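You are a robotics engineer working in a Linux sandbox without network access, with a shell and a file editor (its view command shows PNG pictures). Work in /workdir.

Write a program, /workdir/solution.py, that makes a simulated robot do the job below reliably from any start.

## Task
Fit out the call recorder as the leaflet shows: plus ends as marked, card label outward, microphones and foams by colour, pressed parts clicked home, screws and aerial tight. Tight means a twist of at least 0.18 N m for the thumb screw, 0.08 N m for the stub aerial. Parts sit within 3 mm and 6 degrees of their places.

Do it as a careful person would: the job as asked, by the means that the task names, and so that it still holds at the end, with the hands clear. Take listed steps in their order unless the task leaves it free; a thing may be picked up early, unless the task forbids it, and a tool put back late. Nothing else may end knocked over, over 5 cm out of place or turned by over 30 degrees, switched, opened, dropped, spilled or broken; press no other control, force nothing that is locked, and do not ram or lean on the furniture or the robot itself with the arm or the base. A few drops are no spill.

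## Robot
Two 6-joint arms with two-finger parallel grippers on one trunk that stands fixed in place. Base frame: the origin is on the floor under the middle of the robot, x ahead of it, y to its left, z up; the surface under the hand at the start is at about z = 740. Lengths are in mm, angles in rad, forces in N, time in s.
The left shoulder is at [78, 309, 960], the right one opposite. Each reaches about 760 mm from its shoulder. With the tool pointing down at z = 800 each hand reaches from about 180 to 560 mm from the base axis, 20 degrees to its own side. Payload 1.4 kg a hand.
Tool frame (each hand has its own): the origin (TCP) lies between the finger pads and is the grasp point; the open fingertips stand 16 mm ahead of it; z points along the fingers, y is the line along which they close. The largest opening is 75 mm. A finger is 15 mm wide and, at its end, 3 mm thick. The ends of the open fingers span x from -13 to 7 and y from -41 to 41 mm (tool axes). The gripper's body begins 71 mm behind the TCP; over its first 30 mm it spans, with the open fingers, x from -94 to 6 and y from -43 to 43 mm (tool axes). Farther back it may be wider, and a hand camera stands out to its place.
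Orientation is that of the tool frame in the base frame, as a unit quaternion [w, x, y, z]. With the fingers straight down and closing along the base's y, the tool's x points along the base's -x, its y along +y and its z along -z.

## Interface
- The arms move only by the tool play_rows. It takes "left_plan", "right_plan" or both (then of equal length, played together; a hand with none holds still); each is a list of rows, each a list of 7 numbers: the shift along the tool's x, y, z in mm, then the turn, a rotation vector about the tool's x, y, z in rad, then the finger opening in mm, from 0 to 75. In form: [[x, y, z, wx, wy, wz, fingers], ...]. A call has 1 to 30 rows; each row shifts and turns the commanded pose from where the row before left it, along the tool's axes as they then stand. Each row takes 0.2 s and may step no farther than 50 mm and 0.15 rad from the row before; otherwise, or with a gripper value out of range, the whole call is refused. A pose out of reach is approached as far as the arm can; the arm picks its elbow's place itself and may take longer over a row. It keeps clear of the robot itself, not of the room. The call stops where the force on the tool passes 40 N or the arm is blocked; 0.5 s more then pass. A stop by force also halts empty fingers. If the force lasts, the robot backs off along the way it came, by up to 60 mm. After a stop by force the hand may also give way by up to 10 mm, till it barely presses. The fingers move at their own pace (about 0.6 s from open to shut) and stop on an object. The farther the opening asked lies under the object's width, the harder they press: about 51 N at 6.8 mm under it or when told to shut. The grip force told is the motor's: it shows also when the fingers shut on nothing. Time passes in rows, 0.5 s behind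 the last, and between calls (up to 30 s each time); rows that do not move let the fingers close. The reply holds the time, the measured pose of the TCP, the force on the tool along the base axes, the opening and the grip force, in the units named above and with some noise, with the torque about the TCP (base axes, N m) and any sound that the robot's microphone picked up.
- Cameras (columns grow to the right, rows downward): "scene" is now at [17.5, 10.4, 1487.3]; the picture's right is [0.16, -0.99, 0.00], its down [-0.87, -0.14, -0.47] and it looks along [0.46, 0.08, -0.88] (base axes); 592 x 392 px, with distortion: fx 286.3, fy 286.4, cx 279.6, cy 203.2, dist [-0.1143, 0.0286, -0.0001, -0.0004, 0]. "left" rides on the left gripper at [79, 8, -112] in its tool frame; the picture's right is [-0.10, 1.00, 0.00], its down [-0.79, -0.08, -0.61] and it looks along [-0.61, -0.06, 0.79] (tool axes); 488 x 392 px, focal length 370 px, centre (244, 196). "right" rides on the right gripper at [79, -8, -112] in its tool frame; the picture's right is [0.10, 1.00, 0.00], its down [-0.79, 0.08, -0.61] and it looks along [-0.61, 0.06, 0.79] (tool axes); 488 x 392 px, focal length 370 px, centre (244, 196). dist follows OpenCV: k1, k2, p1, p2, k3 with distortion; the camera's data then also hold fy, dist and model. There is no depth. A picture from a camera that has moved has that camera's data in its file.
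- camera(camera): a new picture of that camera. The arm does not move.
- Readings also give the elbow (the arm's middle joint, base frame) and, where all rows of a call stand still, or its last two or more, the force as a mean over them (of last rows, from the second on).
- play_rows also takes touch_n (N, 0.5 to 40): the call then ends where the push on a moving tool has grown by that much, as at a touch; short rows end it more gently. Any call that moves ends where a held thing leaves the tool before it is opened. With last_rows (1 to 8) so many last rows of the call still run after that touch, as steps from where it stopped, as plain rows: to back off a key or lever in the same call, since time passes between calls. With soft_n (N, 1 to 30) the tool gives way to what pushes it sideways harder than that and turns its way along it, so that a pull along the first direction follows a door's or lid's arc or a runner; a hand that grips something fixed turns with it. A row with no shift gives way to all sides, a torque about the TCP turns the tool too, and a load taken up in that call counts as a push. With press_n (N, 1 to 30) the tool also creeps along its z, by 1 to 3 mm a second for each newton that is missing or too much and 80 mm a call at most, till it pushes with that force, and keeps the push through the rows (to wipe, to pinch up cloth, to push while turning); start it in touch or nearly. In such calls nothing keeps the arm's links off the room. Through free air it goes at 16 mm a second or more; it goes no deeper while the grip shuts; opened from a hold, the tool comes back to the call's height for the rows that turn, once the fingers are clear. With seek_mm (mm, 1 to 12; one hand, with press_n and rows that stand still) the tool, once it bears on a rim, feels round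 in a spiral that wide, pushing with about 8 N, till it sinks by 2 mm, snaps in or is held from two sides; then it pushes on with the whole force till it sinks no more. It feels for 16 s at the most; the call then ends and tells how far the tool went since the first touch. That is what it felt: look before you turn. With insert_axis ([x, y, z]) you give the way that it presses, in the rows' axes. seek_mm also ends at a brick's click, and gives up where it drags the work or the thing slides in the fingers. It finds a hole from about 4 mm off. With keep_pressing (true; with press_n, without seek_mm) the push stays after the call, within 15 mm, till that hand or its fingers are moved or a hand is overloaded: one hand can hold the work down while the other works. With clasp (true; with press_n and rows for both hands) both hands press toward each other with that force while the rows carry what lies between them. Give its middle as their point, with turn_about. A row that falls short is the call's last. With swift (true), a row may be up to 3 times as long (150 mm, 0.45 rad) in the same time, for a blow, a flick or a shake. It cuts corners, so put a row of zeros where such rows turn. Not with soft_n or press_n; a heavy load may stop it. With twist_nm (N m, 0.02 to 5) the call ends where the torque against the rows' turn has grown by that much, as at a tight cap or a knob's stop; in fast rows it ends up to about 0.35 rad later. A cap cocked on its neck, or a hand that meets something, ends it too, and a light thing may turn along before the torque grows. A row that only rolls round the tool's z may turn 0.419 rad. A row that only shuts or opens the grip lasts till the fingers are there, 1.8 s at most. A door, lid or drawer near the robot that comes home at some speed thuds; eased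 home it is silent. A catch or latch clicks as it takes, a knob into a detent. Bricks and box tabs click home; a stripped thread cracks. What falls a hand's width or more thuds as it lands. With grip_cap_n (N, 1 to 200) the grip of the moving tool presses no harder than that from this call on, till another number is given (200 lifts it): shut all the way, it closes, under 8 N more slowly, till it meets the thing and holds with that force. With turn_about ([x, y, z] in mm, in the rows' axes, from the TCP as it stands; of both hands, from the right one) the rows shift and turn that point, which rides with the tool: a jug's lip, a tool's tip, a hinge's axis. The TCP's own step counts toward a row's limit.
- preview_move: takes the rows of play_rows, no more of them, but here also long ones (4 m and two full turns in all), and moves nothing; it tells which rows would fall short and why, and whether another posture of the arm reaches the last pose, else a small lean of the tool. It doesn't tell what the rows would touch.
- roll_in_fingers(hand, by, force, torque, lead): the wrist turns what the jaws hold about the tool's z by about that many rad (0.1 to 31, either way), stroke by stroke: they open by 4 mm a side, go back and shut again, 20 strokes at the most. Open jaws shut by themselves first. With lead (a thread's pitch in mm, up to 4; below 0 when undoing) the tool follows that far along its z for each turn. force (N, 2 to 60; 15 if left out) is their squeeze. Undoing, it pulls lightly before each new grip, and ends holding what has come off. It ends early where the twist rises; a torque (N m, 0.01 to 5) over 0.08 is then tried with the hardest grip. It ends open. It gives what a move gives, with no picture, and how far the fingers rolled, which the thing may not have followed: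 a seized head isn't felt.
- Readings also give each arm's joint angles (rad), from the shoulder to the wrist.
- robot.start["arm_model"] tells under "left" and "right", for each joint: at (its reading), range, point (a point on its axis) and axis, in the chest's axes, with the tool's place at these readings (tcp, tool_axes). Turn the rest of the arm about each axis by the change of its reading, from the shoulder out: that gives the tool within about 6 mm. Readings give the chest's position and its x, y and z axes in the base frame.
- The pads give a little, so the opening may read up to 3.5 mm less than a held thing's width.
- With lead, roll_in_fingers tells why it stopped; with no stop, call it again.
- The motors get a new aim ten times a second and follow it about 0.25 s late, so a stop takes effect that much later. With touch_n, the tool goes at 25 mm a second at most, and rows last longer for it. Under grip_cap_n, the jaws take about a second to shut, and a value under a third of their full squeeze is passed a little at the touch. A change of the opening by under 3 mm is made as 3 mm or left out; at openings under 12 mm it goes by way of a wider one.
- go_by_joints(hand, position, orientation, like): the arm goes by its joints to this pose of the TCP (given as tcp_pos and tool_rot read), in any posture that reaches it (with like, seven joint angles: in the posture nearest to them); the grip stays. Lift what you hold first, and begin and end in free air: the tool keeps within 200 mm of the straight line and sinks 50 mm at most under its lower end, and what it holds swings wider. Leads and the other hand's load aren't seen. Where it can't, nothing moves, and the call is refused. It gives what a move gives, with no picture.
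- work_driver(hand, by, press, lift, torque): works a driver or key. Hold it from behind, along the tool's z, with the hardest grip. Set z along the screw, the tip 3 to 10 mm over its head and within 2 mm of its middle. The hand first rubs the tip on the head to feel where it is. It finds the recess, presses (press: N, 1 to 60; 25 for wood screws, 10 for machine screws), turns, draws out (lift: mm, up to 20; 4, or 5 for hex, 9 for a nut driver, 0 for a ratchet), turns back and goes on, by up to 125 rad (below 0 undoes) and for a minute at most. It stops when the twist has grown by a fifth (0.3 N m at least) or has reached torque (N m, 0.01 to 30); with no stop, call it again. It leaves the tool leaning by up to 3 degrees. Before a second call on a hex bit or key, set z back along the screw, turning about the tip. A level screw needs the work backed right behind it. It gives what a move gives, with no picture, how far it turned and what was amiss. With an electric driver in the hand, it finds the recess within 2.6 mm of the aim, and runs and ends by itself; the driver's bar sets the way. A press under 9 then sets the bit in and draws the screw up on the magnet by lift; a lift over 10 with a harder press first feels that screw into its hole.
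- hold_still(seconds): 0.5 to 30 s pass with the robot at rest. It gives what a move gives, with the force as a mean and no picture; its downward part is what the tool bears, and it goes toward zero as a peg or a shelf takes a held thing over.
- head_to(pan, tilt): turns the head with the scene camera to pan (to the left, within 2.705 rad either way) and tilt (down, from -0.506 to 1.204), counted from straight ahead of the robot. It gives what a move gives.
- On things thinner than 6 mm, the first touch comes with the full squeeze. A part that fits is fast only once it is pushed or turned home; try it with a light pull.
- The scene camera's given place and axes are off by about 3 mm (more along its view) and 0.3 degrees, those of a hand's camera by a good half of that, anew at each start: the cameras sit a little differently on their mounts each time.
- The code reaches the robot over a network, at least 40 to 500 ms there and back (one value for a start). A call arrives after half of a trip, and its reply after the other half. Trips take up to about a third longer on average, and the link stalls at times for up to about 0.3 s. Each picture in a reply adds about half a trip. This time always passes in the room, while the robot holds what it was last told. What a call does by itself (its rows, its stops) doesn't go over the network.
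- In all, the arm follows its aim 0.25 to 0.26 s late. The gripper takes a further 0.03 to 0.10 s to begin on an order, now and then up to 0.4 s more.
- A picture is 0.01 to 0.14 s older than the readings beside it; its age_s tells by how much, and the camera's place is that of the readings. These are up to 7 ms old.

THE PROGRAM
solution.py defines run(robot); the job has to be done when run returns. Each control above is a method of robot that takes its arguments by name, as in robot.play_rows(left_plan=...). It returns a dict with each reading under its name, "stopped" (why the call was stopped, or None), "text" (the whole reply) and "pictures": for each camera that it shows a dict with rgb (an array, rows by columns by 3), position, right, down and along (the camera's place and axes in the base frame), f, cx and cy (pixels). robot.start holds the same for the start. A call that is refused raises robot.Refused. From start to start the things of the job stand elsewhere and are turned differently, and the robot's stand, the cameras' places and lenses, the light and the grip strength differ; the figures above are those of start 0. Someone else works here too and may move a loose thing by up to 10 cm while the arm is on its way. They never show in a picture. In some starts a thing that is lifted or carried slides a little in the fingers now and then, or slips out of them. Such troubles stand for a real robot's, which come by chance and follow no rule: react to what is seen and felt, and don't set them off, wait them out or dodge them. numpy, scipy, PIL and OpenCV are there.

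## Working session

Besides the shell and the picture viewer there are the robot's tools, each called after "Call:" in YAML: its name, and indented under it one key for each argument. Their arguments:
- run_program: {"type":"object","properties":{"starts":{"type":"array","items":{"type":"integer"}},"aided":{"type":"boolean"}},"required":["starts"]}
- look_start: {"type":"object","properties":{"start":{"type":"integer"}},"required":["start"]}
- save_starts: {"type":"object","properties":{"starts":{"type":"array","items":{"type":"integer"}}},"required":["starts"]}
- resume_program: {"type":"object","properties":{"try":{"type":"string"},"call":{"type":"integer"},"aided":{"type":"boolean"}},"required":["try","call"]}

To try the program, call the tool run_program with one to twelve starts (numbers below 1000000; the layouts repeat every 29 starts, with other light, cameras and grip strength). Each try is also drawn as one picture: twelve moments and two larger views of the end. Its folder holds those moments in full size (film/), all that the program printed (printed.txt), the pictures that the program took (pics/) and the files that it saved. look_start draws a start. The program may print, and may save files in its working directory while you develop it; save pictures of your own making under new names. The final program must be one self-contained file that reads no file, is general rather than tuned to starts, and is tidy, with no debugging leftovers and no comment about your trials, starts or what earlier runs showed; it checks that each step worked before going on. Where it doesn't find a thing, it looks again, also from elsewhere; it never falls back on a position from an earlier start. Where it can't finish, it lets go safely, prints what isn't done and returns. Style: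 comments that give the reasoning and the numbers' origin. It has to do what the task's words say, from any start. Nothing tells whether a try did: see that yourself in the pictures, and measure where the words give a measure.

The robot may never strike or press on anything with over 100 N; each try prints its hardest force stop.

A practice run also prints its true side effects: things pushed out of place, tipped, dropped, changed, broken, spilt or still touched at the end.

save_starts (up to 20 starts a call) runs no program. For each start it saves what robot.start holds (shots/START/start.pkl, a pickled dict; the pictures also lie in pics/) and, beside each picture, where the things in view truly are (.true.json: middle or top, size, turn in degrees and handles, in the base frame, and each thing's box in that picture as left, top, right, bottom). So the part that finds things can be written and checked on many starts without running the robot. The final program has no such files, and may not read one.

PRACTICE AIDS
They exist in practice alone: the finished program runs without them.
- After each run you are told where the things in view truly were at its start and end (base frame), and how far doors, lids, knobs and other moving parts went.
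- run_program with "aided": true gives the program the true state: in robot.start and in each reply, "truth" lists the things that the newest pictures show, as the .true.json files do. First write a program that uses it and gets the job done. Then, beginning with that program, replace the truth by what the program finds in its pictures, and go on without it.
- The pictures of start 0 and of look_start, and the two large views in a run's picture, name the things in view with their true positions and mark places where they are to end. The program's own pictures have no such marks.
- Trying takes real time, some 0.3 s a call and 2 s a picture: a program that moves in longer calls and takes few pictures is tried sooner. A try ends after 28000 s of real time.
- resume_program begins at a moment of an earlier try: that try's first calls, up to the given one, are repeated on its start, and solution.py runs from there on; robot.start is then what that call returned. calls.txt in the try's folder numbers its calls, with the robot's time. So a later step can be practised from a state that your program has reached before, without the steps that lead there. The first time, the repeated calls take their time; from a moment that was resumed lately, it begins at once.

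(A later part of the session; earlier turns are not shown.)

Call:
run_program:
  starts: [30,43,45,55]
  aided: true

```text
start 30: the program ran to its end; ended at 1223 s after 863 calls; force stops 0; side effects: rec aerial is still touched; picture: runs/014_start30/film.png
truly, at the start (base frame, mm): recorder case middle [422.0, 4.0, 764.0], turned -72.0 degrees; drier canister middle [492.0, 211.0, 764.0], turned 74.0 degrees; recorder lid middle [683.0, 143.0, 760.0], turned 98.0 degrees; recorder cell middle [349.0, 271.0, 753.0], turned 112.0 degrees; recorder cell middle [401.0, 369.0, 753.0], turned 142.0 degrees; recorder cell middle [472.0, 404.0, 758.0], turned 110.0 degrees; recorder cell middle [613.0, -18.0, 753.0], turned 174.0 degrees; memory card middle [484.0, 351.0, 765.0], turned -88.0 degrees; thumb screw middle [435.0, -328.0, 770.0], turned -65.0 degrees; thumb screw middle [460.0, -383.0, 770.0], turned -65.0 degrees; stub aerial middle [510.0, -343.0, 804.0], turned -65.0 degrees; red microphone middle [636.0, -117.0, 750.0], turned -36.0 degrees; yellow microphone middle [598.0, -176.0, 750.0], turned 13.0 degrees; red foam windshield middle [382.0, -220.0, 790.0], turned -65.0 degrees; yellow foam windshield middle [407.0, -275.0, 790.0], turned -65.0 degrees; drilled block middle [450.0, -288.0, 759.0], turned -65.0 degrees
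truly, at the end (base frame, mm): recorder case middle [347.0, -1.0, 764.0], turned 118.0 degrees; drier canister middle [492.0, 211.0, 764.0], turned 74.0 degrees; recorder lid middle [365.0, 9.0, 782.0], turned 118.0 degrees; recorder cell middle [349.0, 271.0, 753.0], turned 112.0 degrees; recorder cell middle [401.0, 369.0, 753.0], turned 142.0 degrees; recorder cell middle [472.0, 404.0, 758.0], turned 110.0 degrees; recorder cell middle [613.0, -18.0, 753.0], turned 174.0 degrees; memory card middle [484.0, 351.0, 765.0], turned -88.0 degrees; thumb screw middle [413.0, -81.0, 785.0], turned 150.0 degrees; thumb screw middle [317.0, 99.0, 785.0], turned -30.0 degrees; stub aerial middle [304.0, -517.0, 938.0], turned -7.0 degrees; red microphone middle [636.0, -117.0, 750.0], turned -36.0 degrees; yellow microphone middle [598.0, -176.0, 750.0], turned 13.0 degrees; red foam windshield middle [380.0, -219.0, 790.0], turned -67.0 degrees; yellow foam windshield middle [404.0, -274.0, 790.0], turned -66.0 degrees; drilled block middle [446.0, -288.0, 759.0], turned -67.0 degrees
]  turn 6 [-3.5   0.39  5.58 -0.02  0.   -0.08] [-1.5, 2.8, 1.2] [-0.13, -0.17, 0.37] -0.079 24.4
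[782 1105] still? [-0.01 -0.22 -0.16  0.46 -0.73 -0.72]
[782 1105] truth [317.0, 99.0, 785.0] yaw -30.0 tilt 0
[785 1108] still? [ 0.23 -0.23  0.21  1.06 -1.04 -0.43]
[785 1108] look left [('lid', 0.59, np.float64(0.57)), ('screw 2', 0.6, np.float64(0.98))] ov/0785.jpg
[785 1108] check screw 2 True True [0.72 1.89 0.01] [317.0, 99.0, 785.0] yaw -30.0 tilt 0 [347.0, -1.0, 764.0] yaw 118.0 tilt 0
[785 1108] ===== aerial aerial right 2.8 [-0.  0. -1.]
[788 1120] still? [ 1.   -1.25 -0.81  0.97 -0.82  1.65]
[790 1121] still? [ 0.69 -1.14 -0.81  1.85  0.75 -0.39]
[792 1123] still? [ 0.72 -1.15 -0.95  1.83  0.95 -0.23]
[793 1124] look right [('aerial', 0.82, np.float64(0.99))] ov/0793.jpg
[795 1126] still? [ 0.71 -0.77 -0.73  1.73  1.68  0.17]
[797 1127] still? [ 0.67 -0.84 -0.73  1.19  1.33 -0.11]
[799 1128] still? [ 0.65 -0.83 -0.72  1.29  1.27 -0.02]
[800 1130] look right [('aerial', 0.81, np.float64(1.0))] ov/0800.jpg
[808 1140] at grip [ 0.35 -9.17  6.27  0.06 -0.   -0.02]
[809 1141] shut 20.0 59.8
[810 1143] lifted [ 1.57  0.37  7.01  0.02  0.   -0.02]
Trying again: the aerial lies badly in the hand
Trying again: there is nowhere to put the aerial
Trying again: the aerial lies badly in the hand
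Trying again: there is nowhere to put the aerial
Trying again: the aerial lies badly in the hand
Not done: aerial
Trying again: there is nowhere to put the aerial
Trying again: there is nowhere to put the aerial
Trying again: there is nowhere to put the aerial
Trying again: there is nowhere to put the aerial
Trying again: there is nowhere to put the aerial
Not done: red microphone
Trying again: there is nowhere to put the aerial
Trying again: there is nowhere to put the aerial
Trying again: there is nowhere to put the aerial
Trying again: there is nowhere to put the aerial
Trying again: there is nowhere to put the aerial
Not done: yellow microphone
Trying again: there is nowhere to put the aerial
Trying again: there is nowhere to put the aerial
Trying again: there is nowhere to put the aerial
Trying again: there is nowhere to put the aerial
Trying again: there is nowhere to put the aerial
Not done: red foam
Trying again: there is nowhere to put the aerial
Trying again: there is nowhere to put the aerial
Trying again: there is nowhere to put the aerial
Trying again: there is nowhere to put the aerial
Trying again: there is nowhere to put the aerial
Not done: yellow foam

start 43: the program ran to its end; ended at 1280 s after 900 calls; force stops 0; side effects: rec mic red is still touched; picture: runs/014_start43/film.png
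truly, at the start (base frame, mm): recorder case middle [629.0, -104.0, 764.0], turned -115.0 degrees; drier canister middle [536.0, 172.0, 764.0], turned -19.0 degrees; recorder lid middle [665.0, 196.0, 760.0], turned -104.0 degrees; recorder cell middle [352.0, -38.0, 753.0], turned 53.0 degrees; recorder cell middle [318.0, 176.0, 753.0], turned 5.0 degrees; recorder cell middle [404.0, -112.0, 753.0], turned -40.0 degrees; recorder cell middle [344.0, 225.0, 753.0], turned 170.0 degrees; memory card middle [439.0, 241.0, 765.0], turned -92.0 degrees; thumb screw middle [246.0, -327.0, 753.0], turned -125.0 degrees; thumb screw middle [387.0, -479.0, 752.0], turned 162.0 degrees; stub aerial middle [500.0, -455.0, 804.0], turned -84.0 degrees; red microphone middle [580.0, -296.0, 750.0], turned -121.0 degrees; yellow microphone middle [544.0, -411.0, 750.0], turned 2.0 degrees; red foam windshield middle [418.0, -298.0, 790.0], turned -84.0 degrees; yellow foam windshield middle [424.0, -358.0, 790.0], turned -84.0 degrees; cell board middle [472.0, 162.0, 750.0], turned -92.0 degrees
truly, at the end (base frame, mm): recorder case middle [326.0, -63.0, 764.0], turned 179.0 degrees; drier canister middle [536.0, 172.0, 764.0], turned -19.0 degrees; recorder lid middle [327.0, -41.0, 782.0], turned 179.0 degrees; recorder cell middle [316.0, 95.0, 753.0], turned 135.0 degrees; recorder cell middle [318.0, 176.0, 753.0], turned 5.0 degrees; recorder cell middle [259.0, 59.0, 753.0], turned -90.0 degrees; recorder cell middle [344.0, 225.0, 753.0], turned 170.0 degrees; memory card middle [439.0, 241.0, 765.0], turned -92.0 degrees; thumb screw middle [288.0, -212.0, 753.0], turned -91.0 degrees; thumb screw middle [387.0, -479.0, 752.0], turned 162.0 degrees; stub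 aerial middle [325.0, -123.0, 815.0], turned -79.0 degrees; red microphone middle [321.0, -511.0, 903.0], turned -107.0 degrees; yellow microphone middle [544.0, -411.0, 750.0], turned 2.0 degrees; red foam windshield middle [417.0, -297.0, 790.0], turned -84.0 degrees; yellow foam windshield middle [424.0, -357.0, 790.0], turned -84.0 degrees; drilled block middle [459.0, -383.0, 759.0], turned -84.0 degrees
 -1.04  0.1   0.36]
[820 1136] still? [-0.83  0.23  0.68 -0.86 -0.09  0.1 ]
[821 1138] look right [('red microphone', 0.68, np.float64(1.0))] ov/0821.jpg
[823 1143] down [-8.45 -5.06 -8.57  0.01 -0.02 -0.  ] [-1.7, -0.9, 0.2]
[828 1149] still? [-0.54  0.1   0.54 -0.69  0.43  0.59]
[828 1149] look right [('red microphone', 0.67, np.float64(1.0))] ov/0828.jpg
[828 1149] ===== red microphone red microphone left 9.5 [ 0.09 -0.54 -0.84]
[831 1161] still? [-1.18 -0.83 -0.21 -3.08  0.41 -1.5 ]
[833 1163] still? [-0.97 -0.75 -0.2  -2.91 -0.63 -0.36]
[835 1164] still? [-0.99 -0.78 -0.21 -2.77 -0.63 -0.35]
[836 1165] look left [('red microphone', 0.67, np.float64(1.0))] ov/0836.jpg
Trying again: there is no room for the hand
[839 1170] relay red microphone right 105.6 [507.   -53.   752.25] [ 0.71  0.71 -0.07]
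[842 1188] still? [-0.76  0.28  0.53 -1.18  0.38  1.08]
[844 1189] still? [-0.74  0.26  0.58 -1.09  0.5   1.14]
[846 1190] still? [-0.75  0.25  0.57 -1.2   0.45  1.1 ]
[847 1192] look right [('red microphone', 0.69, np.float64(1.0))] ov/0847.jpg
[850 1195] still? [-0.8   0.33  0.52 -0.92 -0.56  0.12]
[852 1196] still? [-0.75  0.32  0.41 -0.23 -0.38  0.33]
[854 1198] still? [-0.76  0.34  0.44 -0.36 -0.45  0.29]
[855 1199] look right [('red microphone', 0.65, np.float64(1.0))] ov/0855.jpg
[862 1210] at grip [11.54  2.96  1.21 -0.03  0.06  0.01]
[863 1211] shut 20.2 50.3
[864 1214] lifted [-6.79 -2.22 -4.61 -0.   -0.01  0.  ]
Trying again: the red microphone can't be put there
Trying again: the red microphone lies badly in the hand
Not done: red microphone
Trying again: there is nowhere to put the red microphone
Trying again: there is nowhere to put the red microphone
Trying again: there is nowhere to put the red microphone
Trying again: there is nowhere to put the red microphone
Trying again: there is nowhere to put the red microphone
Not done: yellow microphone
Trying again: there is nowhere to put the red microphone
Trying again: there is nowhere to put the red microphone
Trying again: there is nowhere to put the red microphone
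Trying again: there is nowhere to put the red microphone
Trying again: there is nowhere to put the red microphone
Not done: red foam
Trying again: there is nowhere to put the red microphone
Trying again: there is nowhere to put the red microphone
Trying again: there is nowhere to put the red microphone
Trying again: there is nowhere to put the red microphone
Trying again: there is nowhere to put the red microphone
Not done: yellow foam

start 45: the program ran to its end; ended at 2037 s after 1034 calls; force stops 0; side effects: rec foam on the floor; picture: runs/014_start45/film.png
truly, at the start (base frame, mm): recorder case middle [528.0, -6.0, 764.0], turned -89.0 degrees; drier canister middle [575.0, 297.0, 764.0], turned 158.0 degrees; recorder lid middle [723.0, 128.0, 760.0], turned 99.0 degrees; recorder cell middle [387.0, -57.0, 753.0], turned -79.0 degrees; recorder cell middle [406.0, 303.0, 753.0], turned -73.0 degrees; recorder cell middle [481.0, 451.0, 753.0], turned -169.0 degrees; recorder cell middle [679.0, 298.0, 753.0], turned -150.0 degrees; memory card middle [485.0, 371.0, 765.0], turned -92.0 degrees; thumb screw middle [470.0, -310.0, 770.0], turned -92.0 degrees; thumb screw middle [382.0, -355.0, 753.0], turned -178.0 degrees; stub aerial middle [530.0, -358.0, 804.0], turned -92.0 degrees; red microphone middle [615.0, -189.0, 750.0], turned -155.0 degrees; yellow microphone middle [532.0, -253.0, 790.0], turned -92.0 degrees; red foam windshield middle [471.0, -190.0, 790.0], turned -92.0 degrees; yellow foam windshield middle [469.0, -250.0, 790.0], turned -92.0 degrees; cell board middle [517.0, 291.0, 750.0], turned -92.0 degrees
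truly, at the end (base frame, mm): recorder case middle [326.0, 85.0, 764.0], turned -166.0 degrees; drier canister middle [563.0, 298.0, 764.0], turned 156.0 degrees; recorder lid middle [724.0, 124.0, 760.0], turned 99.0 degrees; recorder cell middle [397.0, -74.0, 753.0], turned -77.0 degrees; recorder cell middle [406.0, 303.0, 753.0], turned -73.0 degrees; recorder cell middle [481.0, 451.0, 753.0], turned -169.0 degrees; recorder cell middle [679.0, 298.0, 753.0], turned -150.0 degrees; memory card middle [473.0, 374.0, 765.0], turned -93.0 degrees; thumb screw middle [702.0, 239.0, 769.0], turned -141.0 degrees; thumb screw middle [382.0, -355.0, 753.0], turned -178.0 degrees; stub aerial middle [341.0, 27.0, 815.0], turned -32.0 degrees; red microphone middle [424.0, 48.0, 801.0], turned -70.0 degrees; yellow microphone middle [259.0, 6.0, 801.0], turned -155.0 degrees; red foam windshield middle [297.0, -106.0, 760.0], turned 26.0 degrees
ov/0960.jpg
Trying again: there is no place to look from
[966 1900] still? [ 0.34 -0.88  0.02 -1.21  2.39 -1.53]
[968 1902] still? [ 0.67 -0.92 -0.15 -1.    1.6   0.39]
[970 1904] still? [ 0.87 -0.86 -0.34 -0.66  2.14  0.42]
[971 1907] inspect left [740.71 104.2  756.  ] doubt: ['leaflet', 'yellow foam'] ov/0971.jpg
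[974 1914] survey ov/0974.jpg
[976 1917] survey ov/0976.jpg
[978 1923] still? [ 0.06  0.18  0.05 -0.88  1.    0.59]
[978 1923] inspect left [600. 600. 755.] doubt: ['leaflet', 'yellow foam'] ov/0978.jpg
[981 1936] still? [-0.97 -0.69 -0.23  0.02  1.16 -2.51]
[983 1938] still? [-0.84 -0.59 -0.35  0.32  1.99 -1.78]
[985 1941] still? [-0.65 -0.8  -0.21  0.32  2.34 -1.35]
[986 1943] inspect right [ 750. -450.  755.] doubt: ['leaflet', 'yellow foam'] ov/0986.jpg
[989 1953] still? [ 0.16 -0.53 -0.01 -1.95  1.8   0.65]
[989 1953] inspect left [350. 550. 755.] doubt: ['leaflet', 'yellow foam'] ov/0989.jpg
[992 1962] still? [-0.7  -0.69 -0.48  0.2   2.26 -1.9 ]
[994 1964] still? [-0.63 -0.9  -0.39  0.03  1.85 -0.85]
[996 1967] still? [-0.42 -0.68 -0.54 -0.25  1.58 -0.79]
[997 1969] inspect right [ 550. -500.  755.] doubt: ['leaflet', 'yellow foam'] ov/0997.jpg
[999 1976] still? [ 1.49  0.11  0.19 -2.69  0.14  3.17]
[1001 1978] still? [ 0.59  0.07  0.08 -1.49  1.05 -1.12]
[1001 1978] inspect right [ 800. -550.  755.] doubt: ['leaflet', 'yellow foam'] ov/1001.jpg
[1004 1987] still? [ 0.45 -0.79 -0.24  0.47  1.36  1.45]
[1006 1989] still? [ 0.47 -0.83 -0.32  0.15  0.76  1.28]
[1008 1991] still? [ 0.37 -0.85 -0.37  0.31  0.86  1.38]
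[1009 1994] inspect left [200. 550. 755.] doubt: ['leaflet', 'yellow foam'] ov/1009.jpg
[1012 2002] still? [ 1.12 -0.56 -0.25 -1.93  0.11  1.47]
[1014 2004] still? [ 0.75 -0.68 -0.34 -2.6   2.36 -0.68]
[1016 2006] still? [ 0.83 -0.57 -0.19 -1.63  1.96 -0.51]
[1017 2009] inspect right [ 600. -600.  755.] doubt: ['leaflet', 'yellow foam'] ov/1017.jpg
[1019 2013] still? [ 0.93 -0.69 -0.33 -1.37  1.75 -0.25]
[1021 2015] still? [ 0.72 -0.55 -0.34 -1.67  1.64 -1.18]
[1023 2018] still? [ 0.69 -0.6  -0.28 -1.62  1.6  -1.  ]
[1024 2020] inspect right [ 450. -600.  755.] doubt: ['leaflet', 'yellow foam'] ov/1024.jpg
[1026 2022] still? [ 0.63 -0.63 -0.63 -2.12  0.98 -0.82]
[1028 2024] still? [ 0.7  -0.61 -0.71 -1.97  2.17  0.23]
[1030 2027] still? [ 0.81 -0.61 -0.64 -1.96  1.84  0.18]
[1031 2029] inspect right [ 250. -550.  755.] doubt: ['leaflet', 'yellow foam'] ov/1031.jpg
Trying again: no yellow foam is to be seen
Not done: yellow foam

start 55: the program ran to its end; ended at 2577 s after 1641 calls; force stops 0; side effects: rec lid on the floor; rec screw on the floor; rec mic red is still touched; picture: runs/014_start55/film.png
truly, at the start (base frame, mm): recorder case middle [420.0, -34.0, 764.0], turned -86.0 degrees; drier canister middle [299.0, 176.0, 755.0], turned 40.0 degrees; recorder lid middle [692.0, 275.0, 760.0], turned 89.0 degrees; recorder cell middle [555.0, -7.0, 753.0], turned -3.0 degrees; recorder cell middle [636.0, -81.0, 753.0], turned -173.0 degrees; recorder cell middle [574.0, 293.0, 762.0], turned -131.0 degrees; recorder cell middle [525.0, 411.0, 753.0], turned 21.0 degrees; memory card middle [480.0, 293.0, 765.0], turned -90.0 degrees; thumb screw middle [488.0, -351.0, 770.0], turned -90.0 degrees; thumb screw middle [268.0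, -303.0, 753.0], turned 117.0 degrees; stub aerial middle [550.0, -396.0, 804.0], turned -90.0 degrees; red microphone middle [658.0, -211.0, 750.0], turned 118.0 degrees; yellow microphone middle [610.0, -294.0, 750.0], turned -152.0 degrees; red foam windshield middle [485.0, -231.0, 790.0], turned -90.0 degrees; yellow foam windshield middle [485.0, -291.0, 790.0], turned -90.0 degrees; drilled block middle [518.0, -321.0, 759.0], turned -90.0 degrees
truly, at the end (base frame, mm): recorder case middle [305.0, -53.0, 764.0], turned -90.0 degrees; drier canister middle [270.0, 141.0, 750.0], turned 134.0 degrees; recorder cell middle [555.0, -7.0, 753.0], turned -3.0 degrees; recorder cell middle [636.0, -81.0, 753.0], turned -173.0 degrees; recorder cell middle [574.0, 293.0, 762.0], turned -131.0 degrees; recorder cell middle [525.0, 411.0, 753.0], turned 21.0 degrees; memory card middle [480.0, 293.0, 765.0], turned -90.0 degrees; thumb screw middle [415.0, 297.0, 763.0], turned 164.0 degrees; stub aerial middle [365.0, -53.0, 815.0], turned -120.0 degrees; red microphone middle [313.0, -501.0, 900.0], turned -25.0 degrees; yellow microphone middle [610.0, -294.0, 750.0], turned -152.0 degrees; red foam windshield middle [485.0, -230.0, 790.0], turned -90.0 degrees; yellow foam windshield middle [485.0, -290.0, 790.0], turned -90.0 degrees; drilled block middle [517.0, -321.0, 759.0], turned -90.0 degrees
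07, 0.02, 0.05] -0.023 20.2
[1569 2439]  turn 24 [-2.47 -0.01  4.59 -0.   -0.   -0.05] [2.6, 1.6, 0.3] [-0.05, 0.02, 0.26] -0.064 20.3
[1572 2441] still? [-0.1  -0.17 -0.32  1.28 -0.57 -1.5 ]
[1572 2441] truth [365.0, -53.0, 815.0] yaw -120.0 tilt 0
[1575 2445] still? [-0.03 -0.51 -0.13  1.09  0.23 -0.52]
[1575 2445] look right [('case', 0.68, np.float64(0.42)), ('aerial', 0.65, np.float64(1.0))] ov/1575.jpg
[1575 2445] check aerial True True [0.66 2.15 0.  ] [365.0, -53.0, 815.0] yaw -120.0 tilt 0 [305.0, -53.0, 764.0] yaw -90.0 tilt 0
[1575 2445] relay red microphone right 107.4 [437.48   0.   752.25] [ 1.    0.   -0.07]
[1577 2457] still? [-0.86  0.29  0.72 -1.15  1.15 -0.83]
[1579 2458] still? [-0.7   0.21  0.74 -1.22  0.39  0.17]
[1581 2460] still? [-0.71  0.21  0.73 -1.35  0.49  0.05]
[1582 2462] look right [('red microphone', 0.6, np.float64(0.99))] ov/1582.jpg
[1584 2464] still? [-0.69 -0.03  1.09 -1.68  0.04 -0.01]
[1586 2465] still? [-0.55  0.06  1.17 -1.11  0.38  0.34]
[1588 2467] still? [-0.47  0.05  1.03 -0.76  0.72  1.12]
[1589 2468] look right [('red microphone', 0.63, np.float64(1.0))] ov/1589.jpg
[1595 2477] at grip [ 2.75  1.3   1.61 -0.01  0.01  0.01]
[1596 2478] shut 19.7 51.8
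[1597 2481] lifted [ 3.   -0.56  4.73 -0.01  0.01  0.01]
Trying again: the red microphone can't be put there
Trying again: the red microphone lies badly in the hand
Trying again: there is nowhere to put the red microphone
Trying again: the red microphone lies badly in the hand
Trying again: there is nowhere to put the red microphone
Not done: red microphone
Trying again: there is nowhere to put the red microphone
Trying again: there is nowhere to put the red microphone
Trying again: there is nowhere to put the red microphone
Trying again: there is nowhere to put the red microphone
Trying again: there is nowhere to put the red microphone
Not done: yellow microphone
Trying again: there is nowhere to put the red microphone
Trying again: there is nowhere to put the red microphone
Trying again: there is nowhere to put the red microphone
Trying again: there is nowhere to put the red microphone
Trying again: there is nowhere to put the red microphone
Not done: red foam
Trying again: there is nowhere to put the red microphone
Trying again: there is nowhere to put the red microphone
Trying again: there is nowhere to put the red microphone
Trying again: there is nowhere to put the red microphone
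Trying again: there is nowhere to put the red microphone
Not done: yellow foam
```

```bash
cd /workdir && grep -v "still?" runs/014_start30/printed.txt | cut -c1-230 | head -220
```

```text
[6 11] survey ov/0006.jpg
[6 11] survey case:[ 5.9 -4.  -0. ] lid:[ 5.9 -3.5  0.5] red foam:[ 6.6 -4.9 -1.5] yellow foam:[ 7.8 -5.3 -1.5] red microphone:[ 5.8 -4.   0. ] yellow microphone:[ 5.8 -4.5  0. ] cell 1:[ 4.8 -4.1 -0. ] cell 2:[ 5.2 -3.6  0. ] cel
[14 30] inspect left [427.93   0.   764.  ] doubt: ['lid', 'board', 'leaflet', 'red foam', 'yellow foam', 'red microphone', 'cell 1', 'cell 2', 'cell 3', 'cell 4', 'aerial', 'screw 1', 'screw 2', 'card', 'drier'] ov/0014.jpg
[21 37] inspect left [683.48 142.52 760.5 ] doubt: ['leaflet', 'red foam', 'yellow foam', 'red microphone', 'cell 1', 'cell 2', 'cell 3', 'aerial', 'screw 1', 'screw 2', 'card'] ov/0021.jpg
[25 52] inspect right [ 384.95 -221.52  788.5 ] doubt: ['leaflet', 'red microphone', 'cell 1', 'cell 2', 'cell 3', 'aerial', 'card'] ov/0025.jpg
[33 64] inspect right [ 640.47 -114.8   750.  ] doubt: ['leaflet', 'cell 1', 'cell 2', 'cell 3', 'aerial', 'card'] ov/0033.jpg
[36 74] inspect left [352.05 273.45 753.  ] doubt: ['leaflet', 'cell 2', 'cell 3', 'aerial', 'card'] ov/0036.jpg
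[38 77] inspect left [404.51 371.57 753.  ] doubt: ['leaflet', 'aerial'] ov/0038.jpg
[47 93] inspect right [ 518.12 -340.46  790.  ] doubt: ['leaflet'] ov/0047.jpg
[47 93] case: staying 32.90752974445261 best [np.float64(1.5), np.float64(1.5), np.float64(1.5)]
[47 93] case to [350.   0.] 2.0943951023931953 right 45 [-0.08  0.25 -0.97] []
[55 110] look right [('case', 0.7, np.float64(0.45))] ov/0055.jpg
[62 115] look right [('case', 0.66, np.float64(0.38))] ov/0062.jpg
[65 120] at grip [-0.93  0.69  2.56 -0.01 -0.   -0.  ]
[66 121] shut 44.8 59.3
[67 124] lifted [ -3.68 -10.13  10.95   0.05  -0.     0.01]
[75 138] look right [('case', 0.61, np.float64(0.33))] ov/0075.jpg
[77 142] down [ 1.56 -1.57 -4.91  0.02  0.    0.01] [-0.7, -3.6, -5.6]
[88 153] look right [('case', 0.71, np.float64(0.42))] ov/0088.jpg
[88 153] case: staying 0.10305784395292221 best [np.float64(1.5), np.float64(1.5), np.float64(1.5)]
[88 153] located case:[5.2 1.4 4.7] lid:[6.  0.6 0.5] block:[ 8.2 -0.8 -4. ] red foam:[ 8.5 -0.4 -1.5] yellow foam:[ 8.8  1.  -1.6] red microphone:[ 7.1 -1.3  0.1] yellow microphone:[ 5.  -0.5  0.8] cell 1:[ 5.2 -1.1 -0.1] cell 2:
[88 153] ===== lid lid left 7.8 [ 0.64  0.09 -0.77]
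[94 171] look left [('lid', 0.64, np.float64(0.62))] ov/0094.jpg
[96 173] look left [('lid', 0.6, np.float64(0.74))] ov/0096.jpg
[103 182] at grip [-1.3  -0.99 -1.65  0.   -0.01 -0.  ]
[104 183] shut 69.6 59.0
[105 186] lifted [ 2.62 -0.36  4.34 -0.   -0.   -0.  ]
[111 194] look left [('case', 0.0, np.float64(0.0)), ('lid', 0.6, np.float64(0.74))] ov/0111.jpg
[114 197] look left [('case', 0.0, np.float64(0.0)), ('lid', 0.61, np.float64(0.74))] ov/0114.jpg
[114 197] in hand [-0.35  0.44 -8.58  0.   -0.01  3.14] case:[5.1 1.4 4.7] lid:[ 5.2 -0.6  0.2]
[114 197]   err [ 0.95 -4.57] 0.004 h 15.6
[115 198]   err [ 0.78 -3.91] 0.004 h 15.9
[116 199]   err [-2.47  0.76] 0.007 h 16.5
[117 200]   err [-0.49  2.61] 0.001 h 15.3
[118 201]   err [ 1.54 -0.26] -0.002 h 14.8
[119 202]   err [ 0.81 -0.97] -0.005 h 15.2
[120 203]   err [-1.4   1.53] -0.005 h 15.7
[121 204]   err [ 0.84 -0.97] 0.002 h 15.0
[122 205]   err [ 0.37 -0.3 ] 0.006 h 15.3
[123 207] dipped [-0.57  0.39  6.24] [-0.7, 0.9, 0.0]
[124 208] glided -2.8 [ 0.47 -1.09  1.07] [-1.8, -0.6, 0.5]
[129 214] look left [('case', 0.0, np.float64(0.21)), ('lid', 0.76, np.float64(0.54))] ov/0129.jpg
[136 223] look left [('lid', 0.72, np.float64(0.69))] ov/0136.jpg
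[143 229] look left [('lid', 0.74, np.float64(0.54))] ov/0143.jpg
[146 234] at grip [ 2.98 -1.39  0.02  0.01  0.01 -0.  ]
[147 235] shut 13.3 59.0
[148 236] bear 7.5 (1.4911892041328227, np.float64(-2.497952885161112), 0.031586793949123844) [1.6, -1.9, 11.0] None
[149 238] bear 15.0 (1.4522714938844066, np.float64(-3.721747910291242), 0.032395447359276096) [2.6, -2.3, 18.3] None
[150 240] bear 22.5 (1.4663023418205703, np.float64(-5.223078677824674), 0.03414313299598749) [1.5, -1.2, 23.8] None
[151 241] bear 30.0 (2.3379786320108265, np.float64(-7.683667112804869), 0.03946115147999495) [2.1, -1.5, 31.4] None
[152 242] eased (1.8191529531216906, np.float64(-0.672189071706498), 0.03026849838453142)
[156 247] look left [('case', 0.8, np.float64(0.57)), ('lid', 0.73, np.float64(0.7))] ov/0156.jpg
[156 247] check lid True True [ 1.15 -0.4   0.02] [364.0, 9.0, 782.0] yaw 119.0 tilt 0 [346.0, 0.0, 764.0] yaw 119.0 tilt 0
[156 247] ===== thumb screw screw 1 right 2.4 [-0.01 -0.01 -1.  ]
[159 260] look right [('screw 1', 0.81, np.float64(0.98))] ov/0159.jpg
[161 262] look right [('screw 1', 0.8, np.float64(0.96))] ov/0161.jpg
[163 266] at grip [ 0.23 -0.71  1.29 -0.   -0.   -0.  ]
[164 268] shut 23.7 59.1
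[165 270] lifted [ 2.28  2.12  4.06 -0.01  0.01 -0.  ]
[172 279] look right [('case', 0.79, np.float64(0.6)), ('lid', 0.63, np.float64(0.5)), ('screw 1', 0.8, np.float64(0.95))] ov/0172.jpg
[180 286] look right [('case', 0.79, np.float64(0.52)), ('lid', 0.69, np.float64(0.46)), ('screw 1', 0.79, np.float64(0.94))] ov/0180.jpg
[180 286] in hand [-0.21  0.04  1.43 -0.    0.01 -0.  ] case:[5.  0.6 0.3] lid:[5.2 1.5 0.8] screw 1:[5.8 1.9 0.7]
[180 286]   err [3.13 2.83] -0.0 h 26.9
[181 287]   err [-0.91 -0.48] -0.0 h 27.0
[182 288]   err [ 0.08 -1.25] -0.0 h 26.7
[183 289]   err [ 0.94 -0.13] -0.0 h 26.5
[184 290]   err [ 0.31 -0.17] -0.0 h 26.6
[185 291] dipped [ 1.33  0.86 23.3 ] [0.4, -0.1, 1.3]
[186 293] glided 20.3 [-0.57 -0.57 19.67] [0.2, 0.5, 1.2]
[187 294] glided 11.3 [-0.82 -0.81 10.17] [0.6, 0.5, 0.6]
[188 295] glided 2.3 [0.37 0.06 5.74] [0.1, 1.1, 5.1]
[197 304] look right [('lid', 0.48, np.float64(0.78)), ('screw 1', 0.65, np.float64(0.96))] ov/0197.jpg
[204 311] look right [('screw 1', 0.64, np.float64(0.98))] ov/0204.jpg
[211 317] look right [('screw 1', 0.68, np.float64(0.96))] ov/0211.jpg
[218 325] at grip [-0.05 -0.16  3.28  0.01 -0.    0.  ]
[218 325] stroke 3.926990816987241 [ 0.63  0.7   0.   -0.62 -0.03  1.94]
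[219 327] shut 24.1 22.4 [-0.17  0.46  3.38 -0.01 -0.02  0.  ]
[220 329]  turn 0 [ 1.56 -0.39  4.04 -0.   -0.   -0.03] [-2.3, -1.7, 2.2] [0.11, -0.03, 0.06] -0.045 24.1
[221 331]  turn 6 [-1.64  0.3   4.15 -0.    0.   -0.04] [-3.6, -1.4, 2.5] [-0.02, -0.1, 0.1] -0.046 24.1
[222 332]  turn 12 [-1.16  1.3   4.35  0.   -0.   -0.04] [-2.1, 0.5, 2.7] [-0.21, -0.04, 0.08] -0.039 24.1
[223 334]  turn 18 [-0.4   1.97  4.43 -0.   -0.   -0.04] [1.6, 3.1, 2.2] [0.01, -0.16, 0.06] -0.04 24.1
[224 336]  turn 24 [ 1.    1.33  4.68 -0.01  0.   -0.02] [2.1, 2.7, 2.3] [-0.1, 0.03, 0.04] -0.025 24.1
[225 338]  turn 30 [ 3.45 -0.32  5.07 -0.01  0.01 -0.04] [2.8, 2.0, 1.5] [0.02, -0.14, 0.03] -0.049 24.1
[233 344] truth [414.0, -80.0, 790.0] yaw 157.0 tilt 0
[239 358] shut 24.1 22.7 [-1.13 -0.22  5.68  0.   -0.02 -0.  ]
[240 359]  turn 0 [ 1.32  0.47  5.98 -0.01 -0.01 -0.03] [-2.5, -2.7, 1.6] [0.1, 0.05, 0.05] -0.05 24.1
[241 361]  turn 6 [-0.98  0.53  5.99 -0.   -0.   -0.04] [-3.7, -1.4, 2.1] [0.03, -0.11, 0.04] -0.045 24.1
[242 363]  turn 12 [-0.85  0.95  6.07 -0.   -0.   -0.04] [-4.9, -1.5, 2.1] [-0.01, -0.24, 0.04] -0.045 24.1
[243 365]  turn 18 [-0.31  0.98  6.41 -0.   -0.   -0.04] [3.2, 3.1, 1.5] [-0.24, 0.08, 0.04] -0.046 24.1
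[244 367]  turn 24 [ 0.43  0.44  6.46 -0.01 -0.   -0.04] [3.9, 2.4, 1.4] [-0.18, 0.15, 0.03] -0.042 24.1
[245 368]  turn 30 [ 2.38 -0.9   6.4  -0.   -0.   -0.05] [2.0, 0.6, 0.8] [-0.02, -0.2, 0.07] -0.051 24.1
[253 374] truth [413.0, -81.0, 789.0] yaw -66.0 tilt 0
[258 386] shut 24.4 23.4 [-0.35  0.1   4.35  0.   -0.01 -0.  ]
[259 388]  turn 0 [ 1.89  0.2   4.71 -0.   -0.01 -0.03] [-2.6, -1.7, 3.8] [0.21, 0.03, 0.03] -0.05 24.4
[260 390]  turn 6 [-0.75  0.7   4.68 -0.   -0.   -0.03] [-2.2, -0.8, 2.5] [-0.08, 0.1, 0.06] -0.036 24.4
[261 392]  turn 12 [-0.77  0.83  4.81 -0.   -0.   -0.04] [-3.6, -1.7, 0.8] [-0.08, -0.23, 0.03] -0.048 24.4
[262 394]  turn 18 [-0.43  1.15  4.84 -0.   -0.   -0.02] [1.6, 2.5, 2.8] [-0.01, -0.18, 0.04] -0.026 24.4
[263 396]  turn 24 [ 0.65  0.61  5.33 -0.   -0.   -0.02] [2.0, 2.8, 0.4] [0.04, -0.13, 0.06] -0.033 24.4
[264 398]  turn 30 [ 2.59 -0.88  5.52 -0.   -0.   -0.05] [1.6, 0.6, 2.0] [0.03, -0.25, 0.05] -0.051 24.4
[272 404] truth [413.0, -81.0, 789.0] yaw 71.0 tilt 0
[278 417] shut 24.1 22.8 [-0.31  0.49  4.04  0.   -0.01 -0.  ]
[279 419]  turn 0 [ 2.19  0.12  4.49 -0.01 -0.01 -0.03] [-4.4, -1.8, 2.4] [0.2, -0.17, 0.09] -0.051 24.1
[280 421]  turn 6 [-0.23  0.83  4.63 -0.    0.   -0.03] [-2.6, -0.3, 1.3] [0.07, -0.08, 0.03] -0.034 24.1
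[281 423]  turn 12 [ 0.02  0.65  4.49 -0.   -0.   -0.04] [-2.4, 0.3, 1.9] [-0.11, 0.01, 0.05] -0.047 24.1
[282 425]  turn 18 [ 0.37  1.06  4.77 -0.   -0.   -0.04] [2.9, 3.1, 1.8] [-0.04, 0.0, 0.06] -0.047 24.1
[283 426]  turn 24 [ 0.96  0.27  4.92 -0.    0.   -0.04] [3.2, 1.8, 1.2] [0.06, -0.07, 0.01] -0.05 24.1
[284 428]  turn 30 [ 2.43 -0.95  5.19 -0.    0.   -0.05] [2.6, 0.9, 1.2] [0.03, -0.17, 0.07] -0.056 24.1
[292 434] truth [413.0, -81.0, 788.0] yaw -151.0 tilt 0
[297 447] shut 24.4 23.6 [-0.2   0.56  4.09  0.   -0.01 -0.01]
[298 448]  turn 0 [ 2.59  0.67  4.48 -0.   -0.   -0.04] [-2.3, -0.7, 2.1] [0.09, 0.08, 0.04] -0.056 24.4
[299 450]  turn 6 [-0.04  0.69  4.56 -0.    0.   -0.05] [-2.2, -1.4, 2.6] [0.01, 0.04, 0.07] -0.052 24.4
[300 452]  turn 12 [ 0.36  0.95  4.47 -0.   -0.   -0.05] [-3.6, -1.5, 1.5] [-0.11, -0.05, 0.04] -0.05 24.4
[301 454]  turn 18 [ 0.47  0.94  4.57 -0.   -0.   -0.05] [2.3, 2.2, 3.4] [-0.08, -0.21, 0.05] -0.049 24.4
[302 456]  turn 24 [ 1.21  0.29  4.89 -0.   -0.   -0.05] [1.7, 1.8, 2.2] [0.05, -0.23, 0.06] -0.051 24.4
[303 457]  turn 30 [ 2.63 -1.33  5.17 -0.    0.   -0.05] [3.1, 2.1, 1.4] [-0.11, -0.07, 0.03] -0.054 24.4
[311 463] truth [413.0, -82.0, 787.0] yaw -14.0 tilt 0
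[316 476] shut 24.1 22.2 [-0.69  0.38  4.78  0.   -0.01 -0.01]
[317 478]  turn 0 [ 2.14  0.41  5.09 -0.   -0.01 -0.04] [-2.2, -1.6, 2.5] [0.08, 0.12, 0.01] -0.059 24.1
[318 480]  turn 6 [-0.15  0.84  4.96 -0.    0.   -0.05] [-1.5, 0.1, 1.4] [-0.06, 0.19, 0.03] -0.056 24.1
[319 482]  turn 12 [-0.1   0.75  5.07 -0.   -0.   -0.04] [-3.8, -1.2, 1.7] [0.01, -0.21, 0.07] -0.05 24.1
[320 483]  turn 18 [ 0.05  0.95  5.04 -0.   -0.   -0.04] [2.6, 2.0, 3.1] [0.09, -0.17, 0.05] -0.049 24.1
[321 485]  turn 24 [ 0.62  0.29  5.46 -0.    0.   -0.05] [2.3, 1.4, 2.1] [0.14, -0.19, 0.09] -0.055 24.1
[322 487]  turn 30 [ 2.65 -1.16  5.55 -0.    0.   -0.05] [1.6, 0.4, 1.4] [0.11, -0.23, 0.05] -0.058 24.1
[330 493] truth [413.0, -82.0, 787.0] yaw 123.0 tilt 0
[336 506] shut 24.4 22.1 [ 0.12  0.57  4.6   0.01 -0.01 -0.01]
[337 508]  turn 0 [ 2.8   0.93  4.96 -0.   -0.01 -0.04] [-2.0, -1.5, 1.9] [0.08, 0.14, 0.05] -0.057 24.4
[338 510]  turn 6 [ 0.43  0.98  4.8  -0.    0.   -0.05] [-1.6, -0.5, 1.9] [-0.07, 0.2, 0.05] -0.057 24.4
[339 512]  turn 12 [ 0.69  0.75  4.73  0.    0.   -0.05] [-2.3, -0.1, 3.1] [-0.19, 0.1, 0.09] -0.05 24.4
[340 514]  turn 18 [ 0.88  0.54  4.85  0.   -0.   -0.05] [2.1, 1.3, 3.0] [0.1, -0.18, 0.03] -0.051 24.4
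[341 516]  turn 24 [ 1.09 -0.38  5.08 -0.   -0.   -0.05] [3.0, 2.2, 2.3] [-0.12, -0.05, 0.03] -0.053 24.4
[342 517]  turn 30 [ 2.74 -1.79  5.25 -0.   -0.   -0.05] [2.2, 2.4, 0.8] [-0.07, -0.21, 0.06] -0.057 24.4
[350 523] truth [413.0, -82.0, 786.0] yaw -100.0 tilt 0
[354 535] shut 24.1 21.8 [ 0.53  0.05  4.46  0.   -0.01 -0.01]
[355 537]  turn 0 [ 3.28  0.29  4.53 -0.01 -0.   -0.04] [-2.8, -1.6, 2.6] [0.13, -0.01, 0.03] -0.062 24.1
[356 538]  turn 6 [ 0.72  0.66  4.67 -0.    0.   -0.05] [-2.6, -0.6, 2.3] [-0.11, 0.14, 0.05] -0.057 24.1
[357 540]  turn 12 [ 0.94  0.65  4.78  0.    0.   -0.05] [-3.0, -0.2, 2.1] [-0.07, -0.02, 0.06] -0.052 24.1
[358 542]  turn 18 [ 0.99  0.82  4.63 -0.    0.   -0.05] [2.6, 3.1, 2.6] [-0.1, -0.11, 0.05] -0.054 24.1
[359 544]  turn 24 [ 1.69  0.3   5.08 -0.    0.   -0.02] [0.8, 1.8, 1.3] [0.1, -0.2, 0.04] -0.031 24.1
[360 546]  turn 30 [ 3.07 -1.18  5.18 -0.    0.   -0.06] [1.2, 2.7, 1.2] [0.01, -0.12, 0.04] -0.062 24.1
[368 552] truth [413.0, -82.0, 786.0] yaw 36.0 tilt 0
[372 564] shut 24.4 21.9 [ 0.18 -0.42  5.18  0.   -0.01 -0.01]
[373 565]  turn 0 [ 2.73  0.15  5.57 -0.01 -0.01 -0.04] [-3.0, -1.6, 2.4] [0.14, 0.03, 0.04] -0.06 24.4
[374 567]  turn 6 [ 0.07  0.47  5.6  -0.01  0.   -0.05] [-2.9, -0.9, 0.9] [-0.03, 0.08, 0.06] -0.055 24.4
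[375 569]  turn 12 [-0.09  0.86  5.61 -0.    0.   -0.05] [-3.7, -1.0, 1.6] [-0.06, -0.06, 0.03] -0.053 24.4
[376 571]  turn 18 [ 0.29  1.16  5.67 -0.   -0.   -0.03] [1.6, 1.8, -0.1] [0.04, -0.22, 0.04] -0.038 24.4
[377 573]  turn 24 [ 1.21  0.54  6.1  -0.   -0.   -0.05] [0.8, 2.4, 2.5] [0.15, -0.18, 0.05] -0.058 24.4
[378 574]  turn 30 [ 2.64 -0.96  5.97 -0.    0.   -0.05] [3.4, 1.2, 0.9] [0.03, -0.26, 0.13] -0.059 24.4
[386 580] truth [413.0, -81.0, 785.0] yaw 174.0 tilt 0
[390 592] shut 24.4 23.5 [ 0.07 -0.22  3.79 -0.   -0.01 -0.01]
[391 594]  turn 0 [ 2.15 -0.22  3.99 -0.01 -0.   -0.08] [-2.0, -2.2, 2.2] [0.21, 0.07, 0.51] -0.101 24.4
[399 600] truth [413.0, -81.0, 785.0] yaw 148.0 tilt 0
[407 607] look right [('lid', 0.58, np.float64(0.9)), ('screw 1', 0.61, np.float64(0.96))] ov/0407.jpg
[407 607] check screw 1 True True [2.   5.39 0.03] [413.0, -81.0, 785.0] yaw 148.0 tilt 0 [346.0, -1.0, 764.0] yaw 118.0 tilt 0
[414 614] look right [('screw 1', 0.62, np.float64(0.99))] ov/0414.jpg
[422 621] look right [('screw 1', 0.64, np.float64(0.95))] ov/0422.jpg
[425 626] at grip [ 0.23  0.04  0.33  0.   -0.   -0.01]
[425 626] stroke 3.926990816987241 [ 0.62  0.74 -0.07 -0.57 -0.01  1.71]
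[426 628] shut 24.1 21.3 [ 0.77 -0.02  0.55 -0.01 -0.04  0.23]
[427 631]  turn 0 [ 4.24 -0.31  1.85 -0.01  0.01 -0.08] [-3.5, -2.0, 4.3] [0.17, -0.1, 0.36] -0.096 24.4
[435 637] truth [413.0, -81.0, 785.0] yaw 150.0 tilt 0
[443 644] look right [('lid', 0.5, np.float64(0.91)), ('screw 1', 0.58, np.float64(0.98))] ov/0443.jpg
[443 644] check screw 1 True True [0.77 2.82 0.04] [413.0, -81.0, 785.0] yaw 150.0 tilt 0 [346.0, -1.0, 764.0] yaw 118.0 tilt 0
[443 644] ===== thumb screw screw 2 right 2.6 [ 0.   -0.01 -1.  ]
[451 658] look right [('screw 2', 0.8, np.float64(0.99))] ov/0451.jpg
[458 663] look right [('screw 2', 0.79, np.float64(0.97))] ov/0458.jpg
[465 672] at grip [ 0.32 -1.76  1.97  0.03 -0.   -0.01]
[466 673] shut 23.7 58.6
[467 675] lifted [ 0.91  1.29  5.6   0.02  0.   -0.01]
[475 689] look right [('case', 0.8, np.float64(0.38)), ('lid', 0.82, np.float64(0.31)), ('screw 2', 0.87, np.float64(0.94))] ov/0475.jpg
[483 696] look right [('case', 0.79, np.float64(0.38)), ('lid', 0.67, np.float64(0.33)), ('screw 2', 0.86, np.float64(0.96))] ov/0483.jpg
[483 696] in hand [ 1.21  0.08  2.34 -0.    0.   -0.  ] case:[ 5.1  1.6 -0.2] lid:[4.1 1.7 0.6] screw 2:[ 2.6  1.8 -0.8]
[483 696]   err [0.18 1.62] -0.0 h 30.1
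[484 697]   err [-1.72 -2.56] -0.0 h 28.9
[485 698]   err [-1.14 -2.64] -0.0 h 28.7
[486 699]   err [0.06 0.09] -0.0 h 28.3
[487 700] dipped [ 0.97  1.68 27.82] [-0.7, 0.4, 0.9]
[488 702] glided 18.8 [ 4.17  5.15 25.59] [0.6, 0.3, 0.8]
Trying again: the screw 2 stuck 26 mm over its place
[498 711] look right [('case', 0.78, np.float64(0.39)), ('lid', 0.81, np.float64(0.32)), ('screw 2', 0.87, np.float64(0.96))] ov/0498.jpg
[506 718] look right [('case', 0.8, np.float64(0.38)), ('lid', 0.72, np.float64(0.34)), ('screw 2', 0.87, np.float64(0.95))] ov/0506.jpg
[506 718] in hand [ 1.23  0.09  2.43  0.    0.   -0.  ] case:[ 5.1  1.6 -0.2] lid:[4.1 1.7 0.6] screw 2:[ 3.4  1.6 -0.2]
[506 718]   err [0.69 0.58] -0.0 h 32.8
[507 720]   err [-1.29 -2.7 ] -0.0 h 32.5
[508 721]   err [-1.42 -2.4 ] -0.0 h 32.5
[509 722]   err [-0.24 -0.07] -0.0 h 31.6
[510 723] dipped [ 1.19  1.83 28.95] [0.8, -0.4, 1.0]
[511 724] glided 19.9 [-0.11 -0.55 25.79] [0.2, -0.4, 1.1]
[512 726] glided 10.9 [-0.16 -0.78 11.55] [0.5, 0.1, 1.0]
[513 728] glided 1.9 [0.81 1.27 7.1 ] [-0.7, -1.1, -0.2]
[522 736] look right [('lid', 0.78, np.float64(0.34)), ('screw 2', 0.79, np.float64(0.96))] ov/0522.jpg
[531 755] look left [('screw 2', 0.82, np.float64(0.99))] ov/0531.jpg
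[538 761] look left [('screw 2', 0.82, np.float64(0.97))] ov/0538.jpg
[542 767] at grip [ 0.29 -0.01  0.17  0.    0.    0.  ]
[542 767] stroke 3.926990816987241 [-0.54  0.34  0.55 -0.91 -0.03  1.85]
[543 769] shut 24.1 22.7 [ 0.5   0.03  0.28 -0.01 -0.01  0.03]
[544 771]  turn 0 [ 2.1   0.51  1.41 -0.    0.   -0.04] [-0.8, 1.1, 2.5] [0.05, 0.05, 0.05] -0.052 24.1
[545 773]  turn 6 [ 1.8  -0.19  1.82  0.    0.   -0.03] [-1.9, 1.5, 2.7] [0.19, 0.05, 0.04] -0.034 24.1
[546 774]  turn 12 [ 1.62 -1.03  2.04  0.    0.   -0.04] [-2.4, 2.5, 2.6] [-0.15, -0.01, 0.03] -0.044 24.1
[547 776]  turn 18 [ 0.14 -0.9   1.44 -0.   -0.01 -0.04] [1.2, -1.2, 2.7] [-0.13, 0.13, 0.03] -0.044 24.1
[548 778]  turn 24 [-0.11 -0.14  1.18 -0.01 -0.   -0.03] [0.4, -2.0, 3.0] [-0.08, -0.03, 0.05] -0.043 24.1
[549 780]  turn 30 [ 1.06 -0.78  1.28 -0.01  0.   -0.04] [2.3, -2.8, 0.9] [-0.1, 0.13, 0.01] -0.05 24.1
[557 786] truth [317.0, 98.0, 790.0] yaw -13.0 tilt 0
[561 797] shut 24.4 22.8 [-0.26  0.7   1.49  0.01 -0.01  0.  ]
[562 799]  turn 0 [ 0.76  0.38  2.83 -0.   -0.01 -0.04] [-1.5, 1.3, 1.8] [0.19, 0.14, 0.03] -0.054 24.4
[563 801]  turn 6 [-1.15 -0.27  3.01 -0.   -0.01 -0.04] [-1.7, 1.6, 2.6] [-0.08, -0.22, 0.01] -0.047 24.4
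[564 803]  turn 12 [-1.37 -1.    3.01  0.   -0.01 -0.04] [-0.6, 1.1, 1.4] [0.01, 0.1, 0.07] -0.046 24.4
[565 804]  turn 18 [-3.06 -0.65  2.49  0.   -0.01 -0.03] [3.0, -2.3, 1.4] [0.03, 0.1, 0.04] -0.043 24.4
[566 806]  turn 24 [-3.16 -0.17  2.41 -0.   -0.01 -0.04] [1.7, -2.5, 0.9] [-0.07, 0.13, 0.05] -0.05 24.4
[567 808]  turn 30 [-1.48 -0.56  2.66 -0.01 -0.01 -0.04] [1.0, -2.2, 1.0] [-0.03, 0.05, 0.01] -0.048 24.4
[575 814] truth [317.0, 98.0, 789.0] yaw 123.0 tilt 0
[580 827] shut 24.1 21.9 [-0.45  0.38  1.47  0.   -0.02  0.  ]
[581 829]  turn 0 [ 0.24 -0.05  2.75 -0.01 -0.01 -0.03] [-1.4, 0.9, 2.8] [0.22, 0.01, 0.05] -0.049 24.1
[582 831]  turn 6 [-1.46 -0.18  2.9  -0.   -0.01 -0.04] [-1.4, 0.9, 2.3] [-0.07, 0.08, 0.02] -0.05 24.1
[583 832]  turn 12 [-1.75 -0.78  3.18  0.   -0.   -0.04] [-1.8, 2.5, 2.7] [-0.07, -0.14, 0.07] -0.046 24.1
[584 834]  turn 18 [-3.06  0.1   2.56 -0.01 -0.01 -0.04] [1.7, -2.7, 2.1] [0.02, 0.1, 0.05] -0.047 24.1
[585 836]  turn 24 [-2.68  0.32  2.37 -0.01 -0.   -0.04] [0.3, -1.0, 2.5] [-0.13, -0.09, 0.05] -0.053 24.1
[586 838]  turn 30 [-0.85 -0.58  2.53 -0.01 -0.   -0.04] [0.8, -1.5, 1.0] [-0.11, 0.07, -0.01] -0.051 24.1
[594 844] truth [317.0, 98.0, 789.0] yaw -102.0 tilt 0
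[599 856] shut 24.4 22.8 [-0.74  0.29  2.13  0.   -0.02  0.  ]
[600 858]  turn 0 [-0.15 -0.06  3.38 -0.01 -0.01 -0.04] [-1.9, 1.2, 2.3] [0.1, -0.07, 0.02] -0.054 24.4
```

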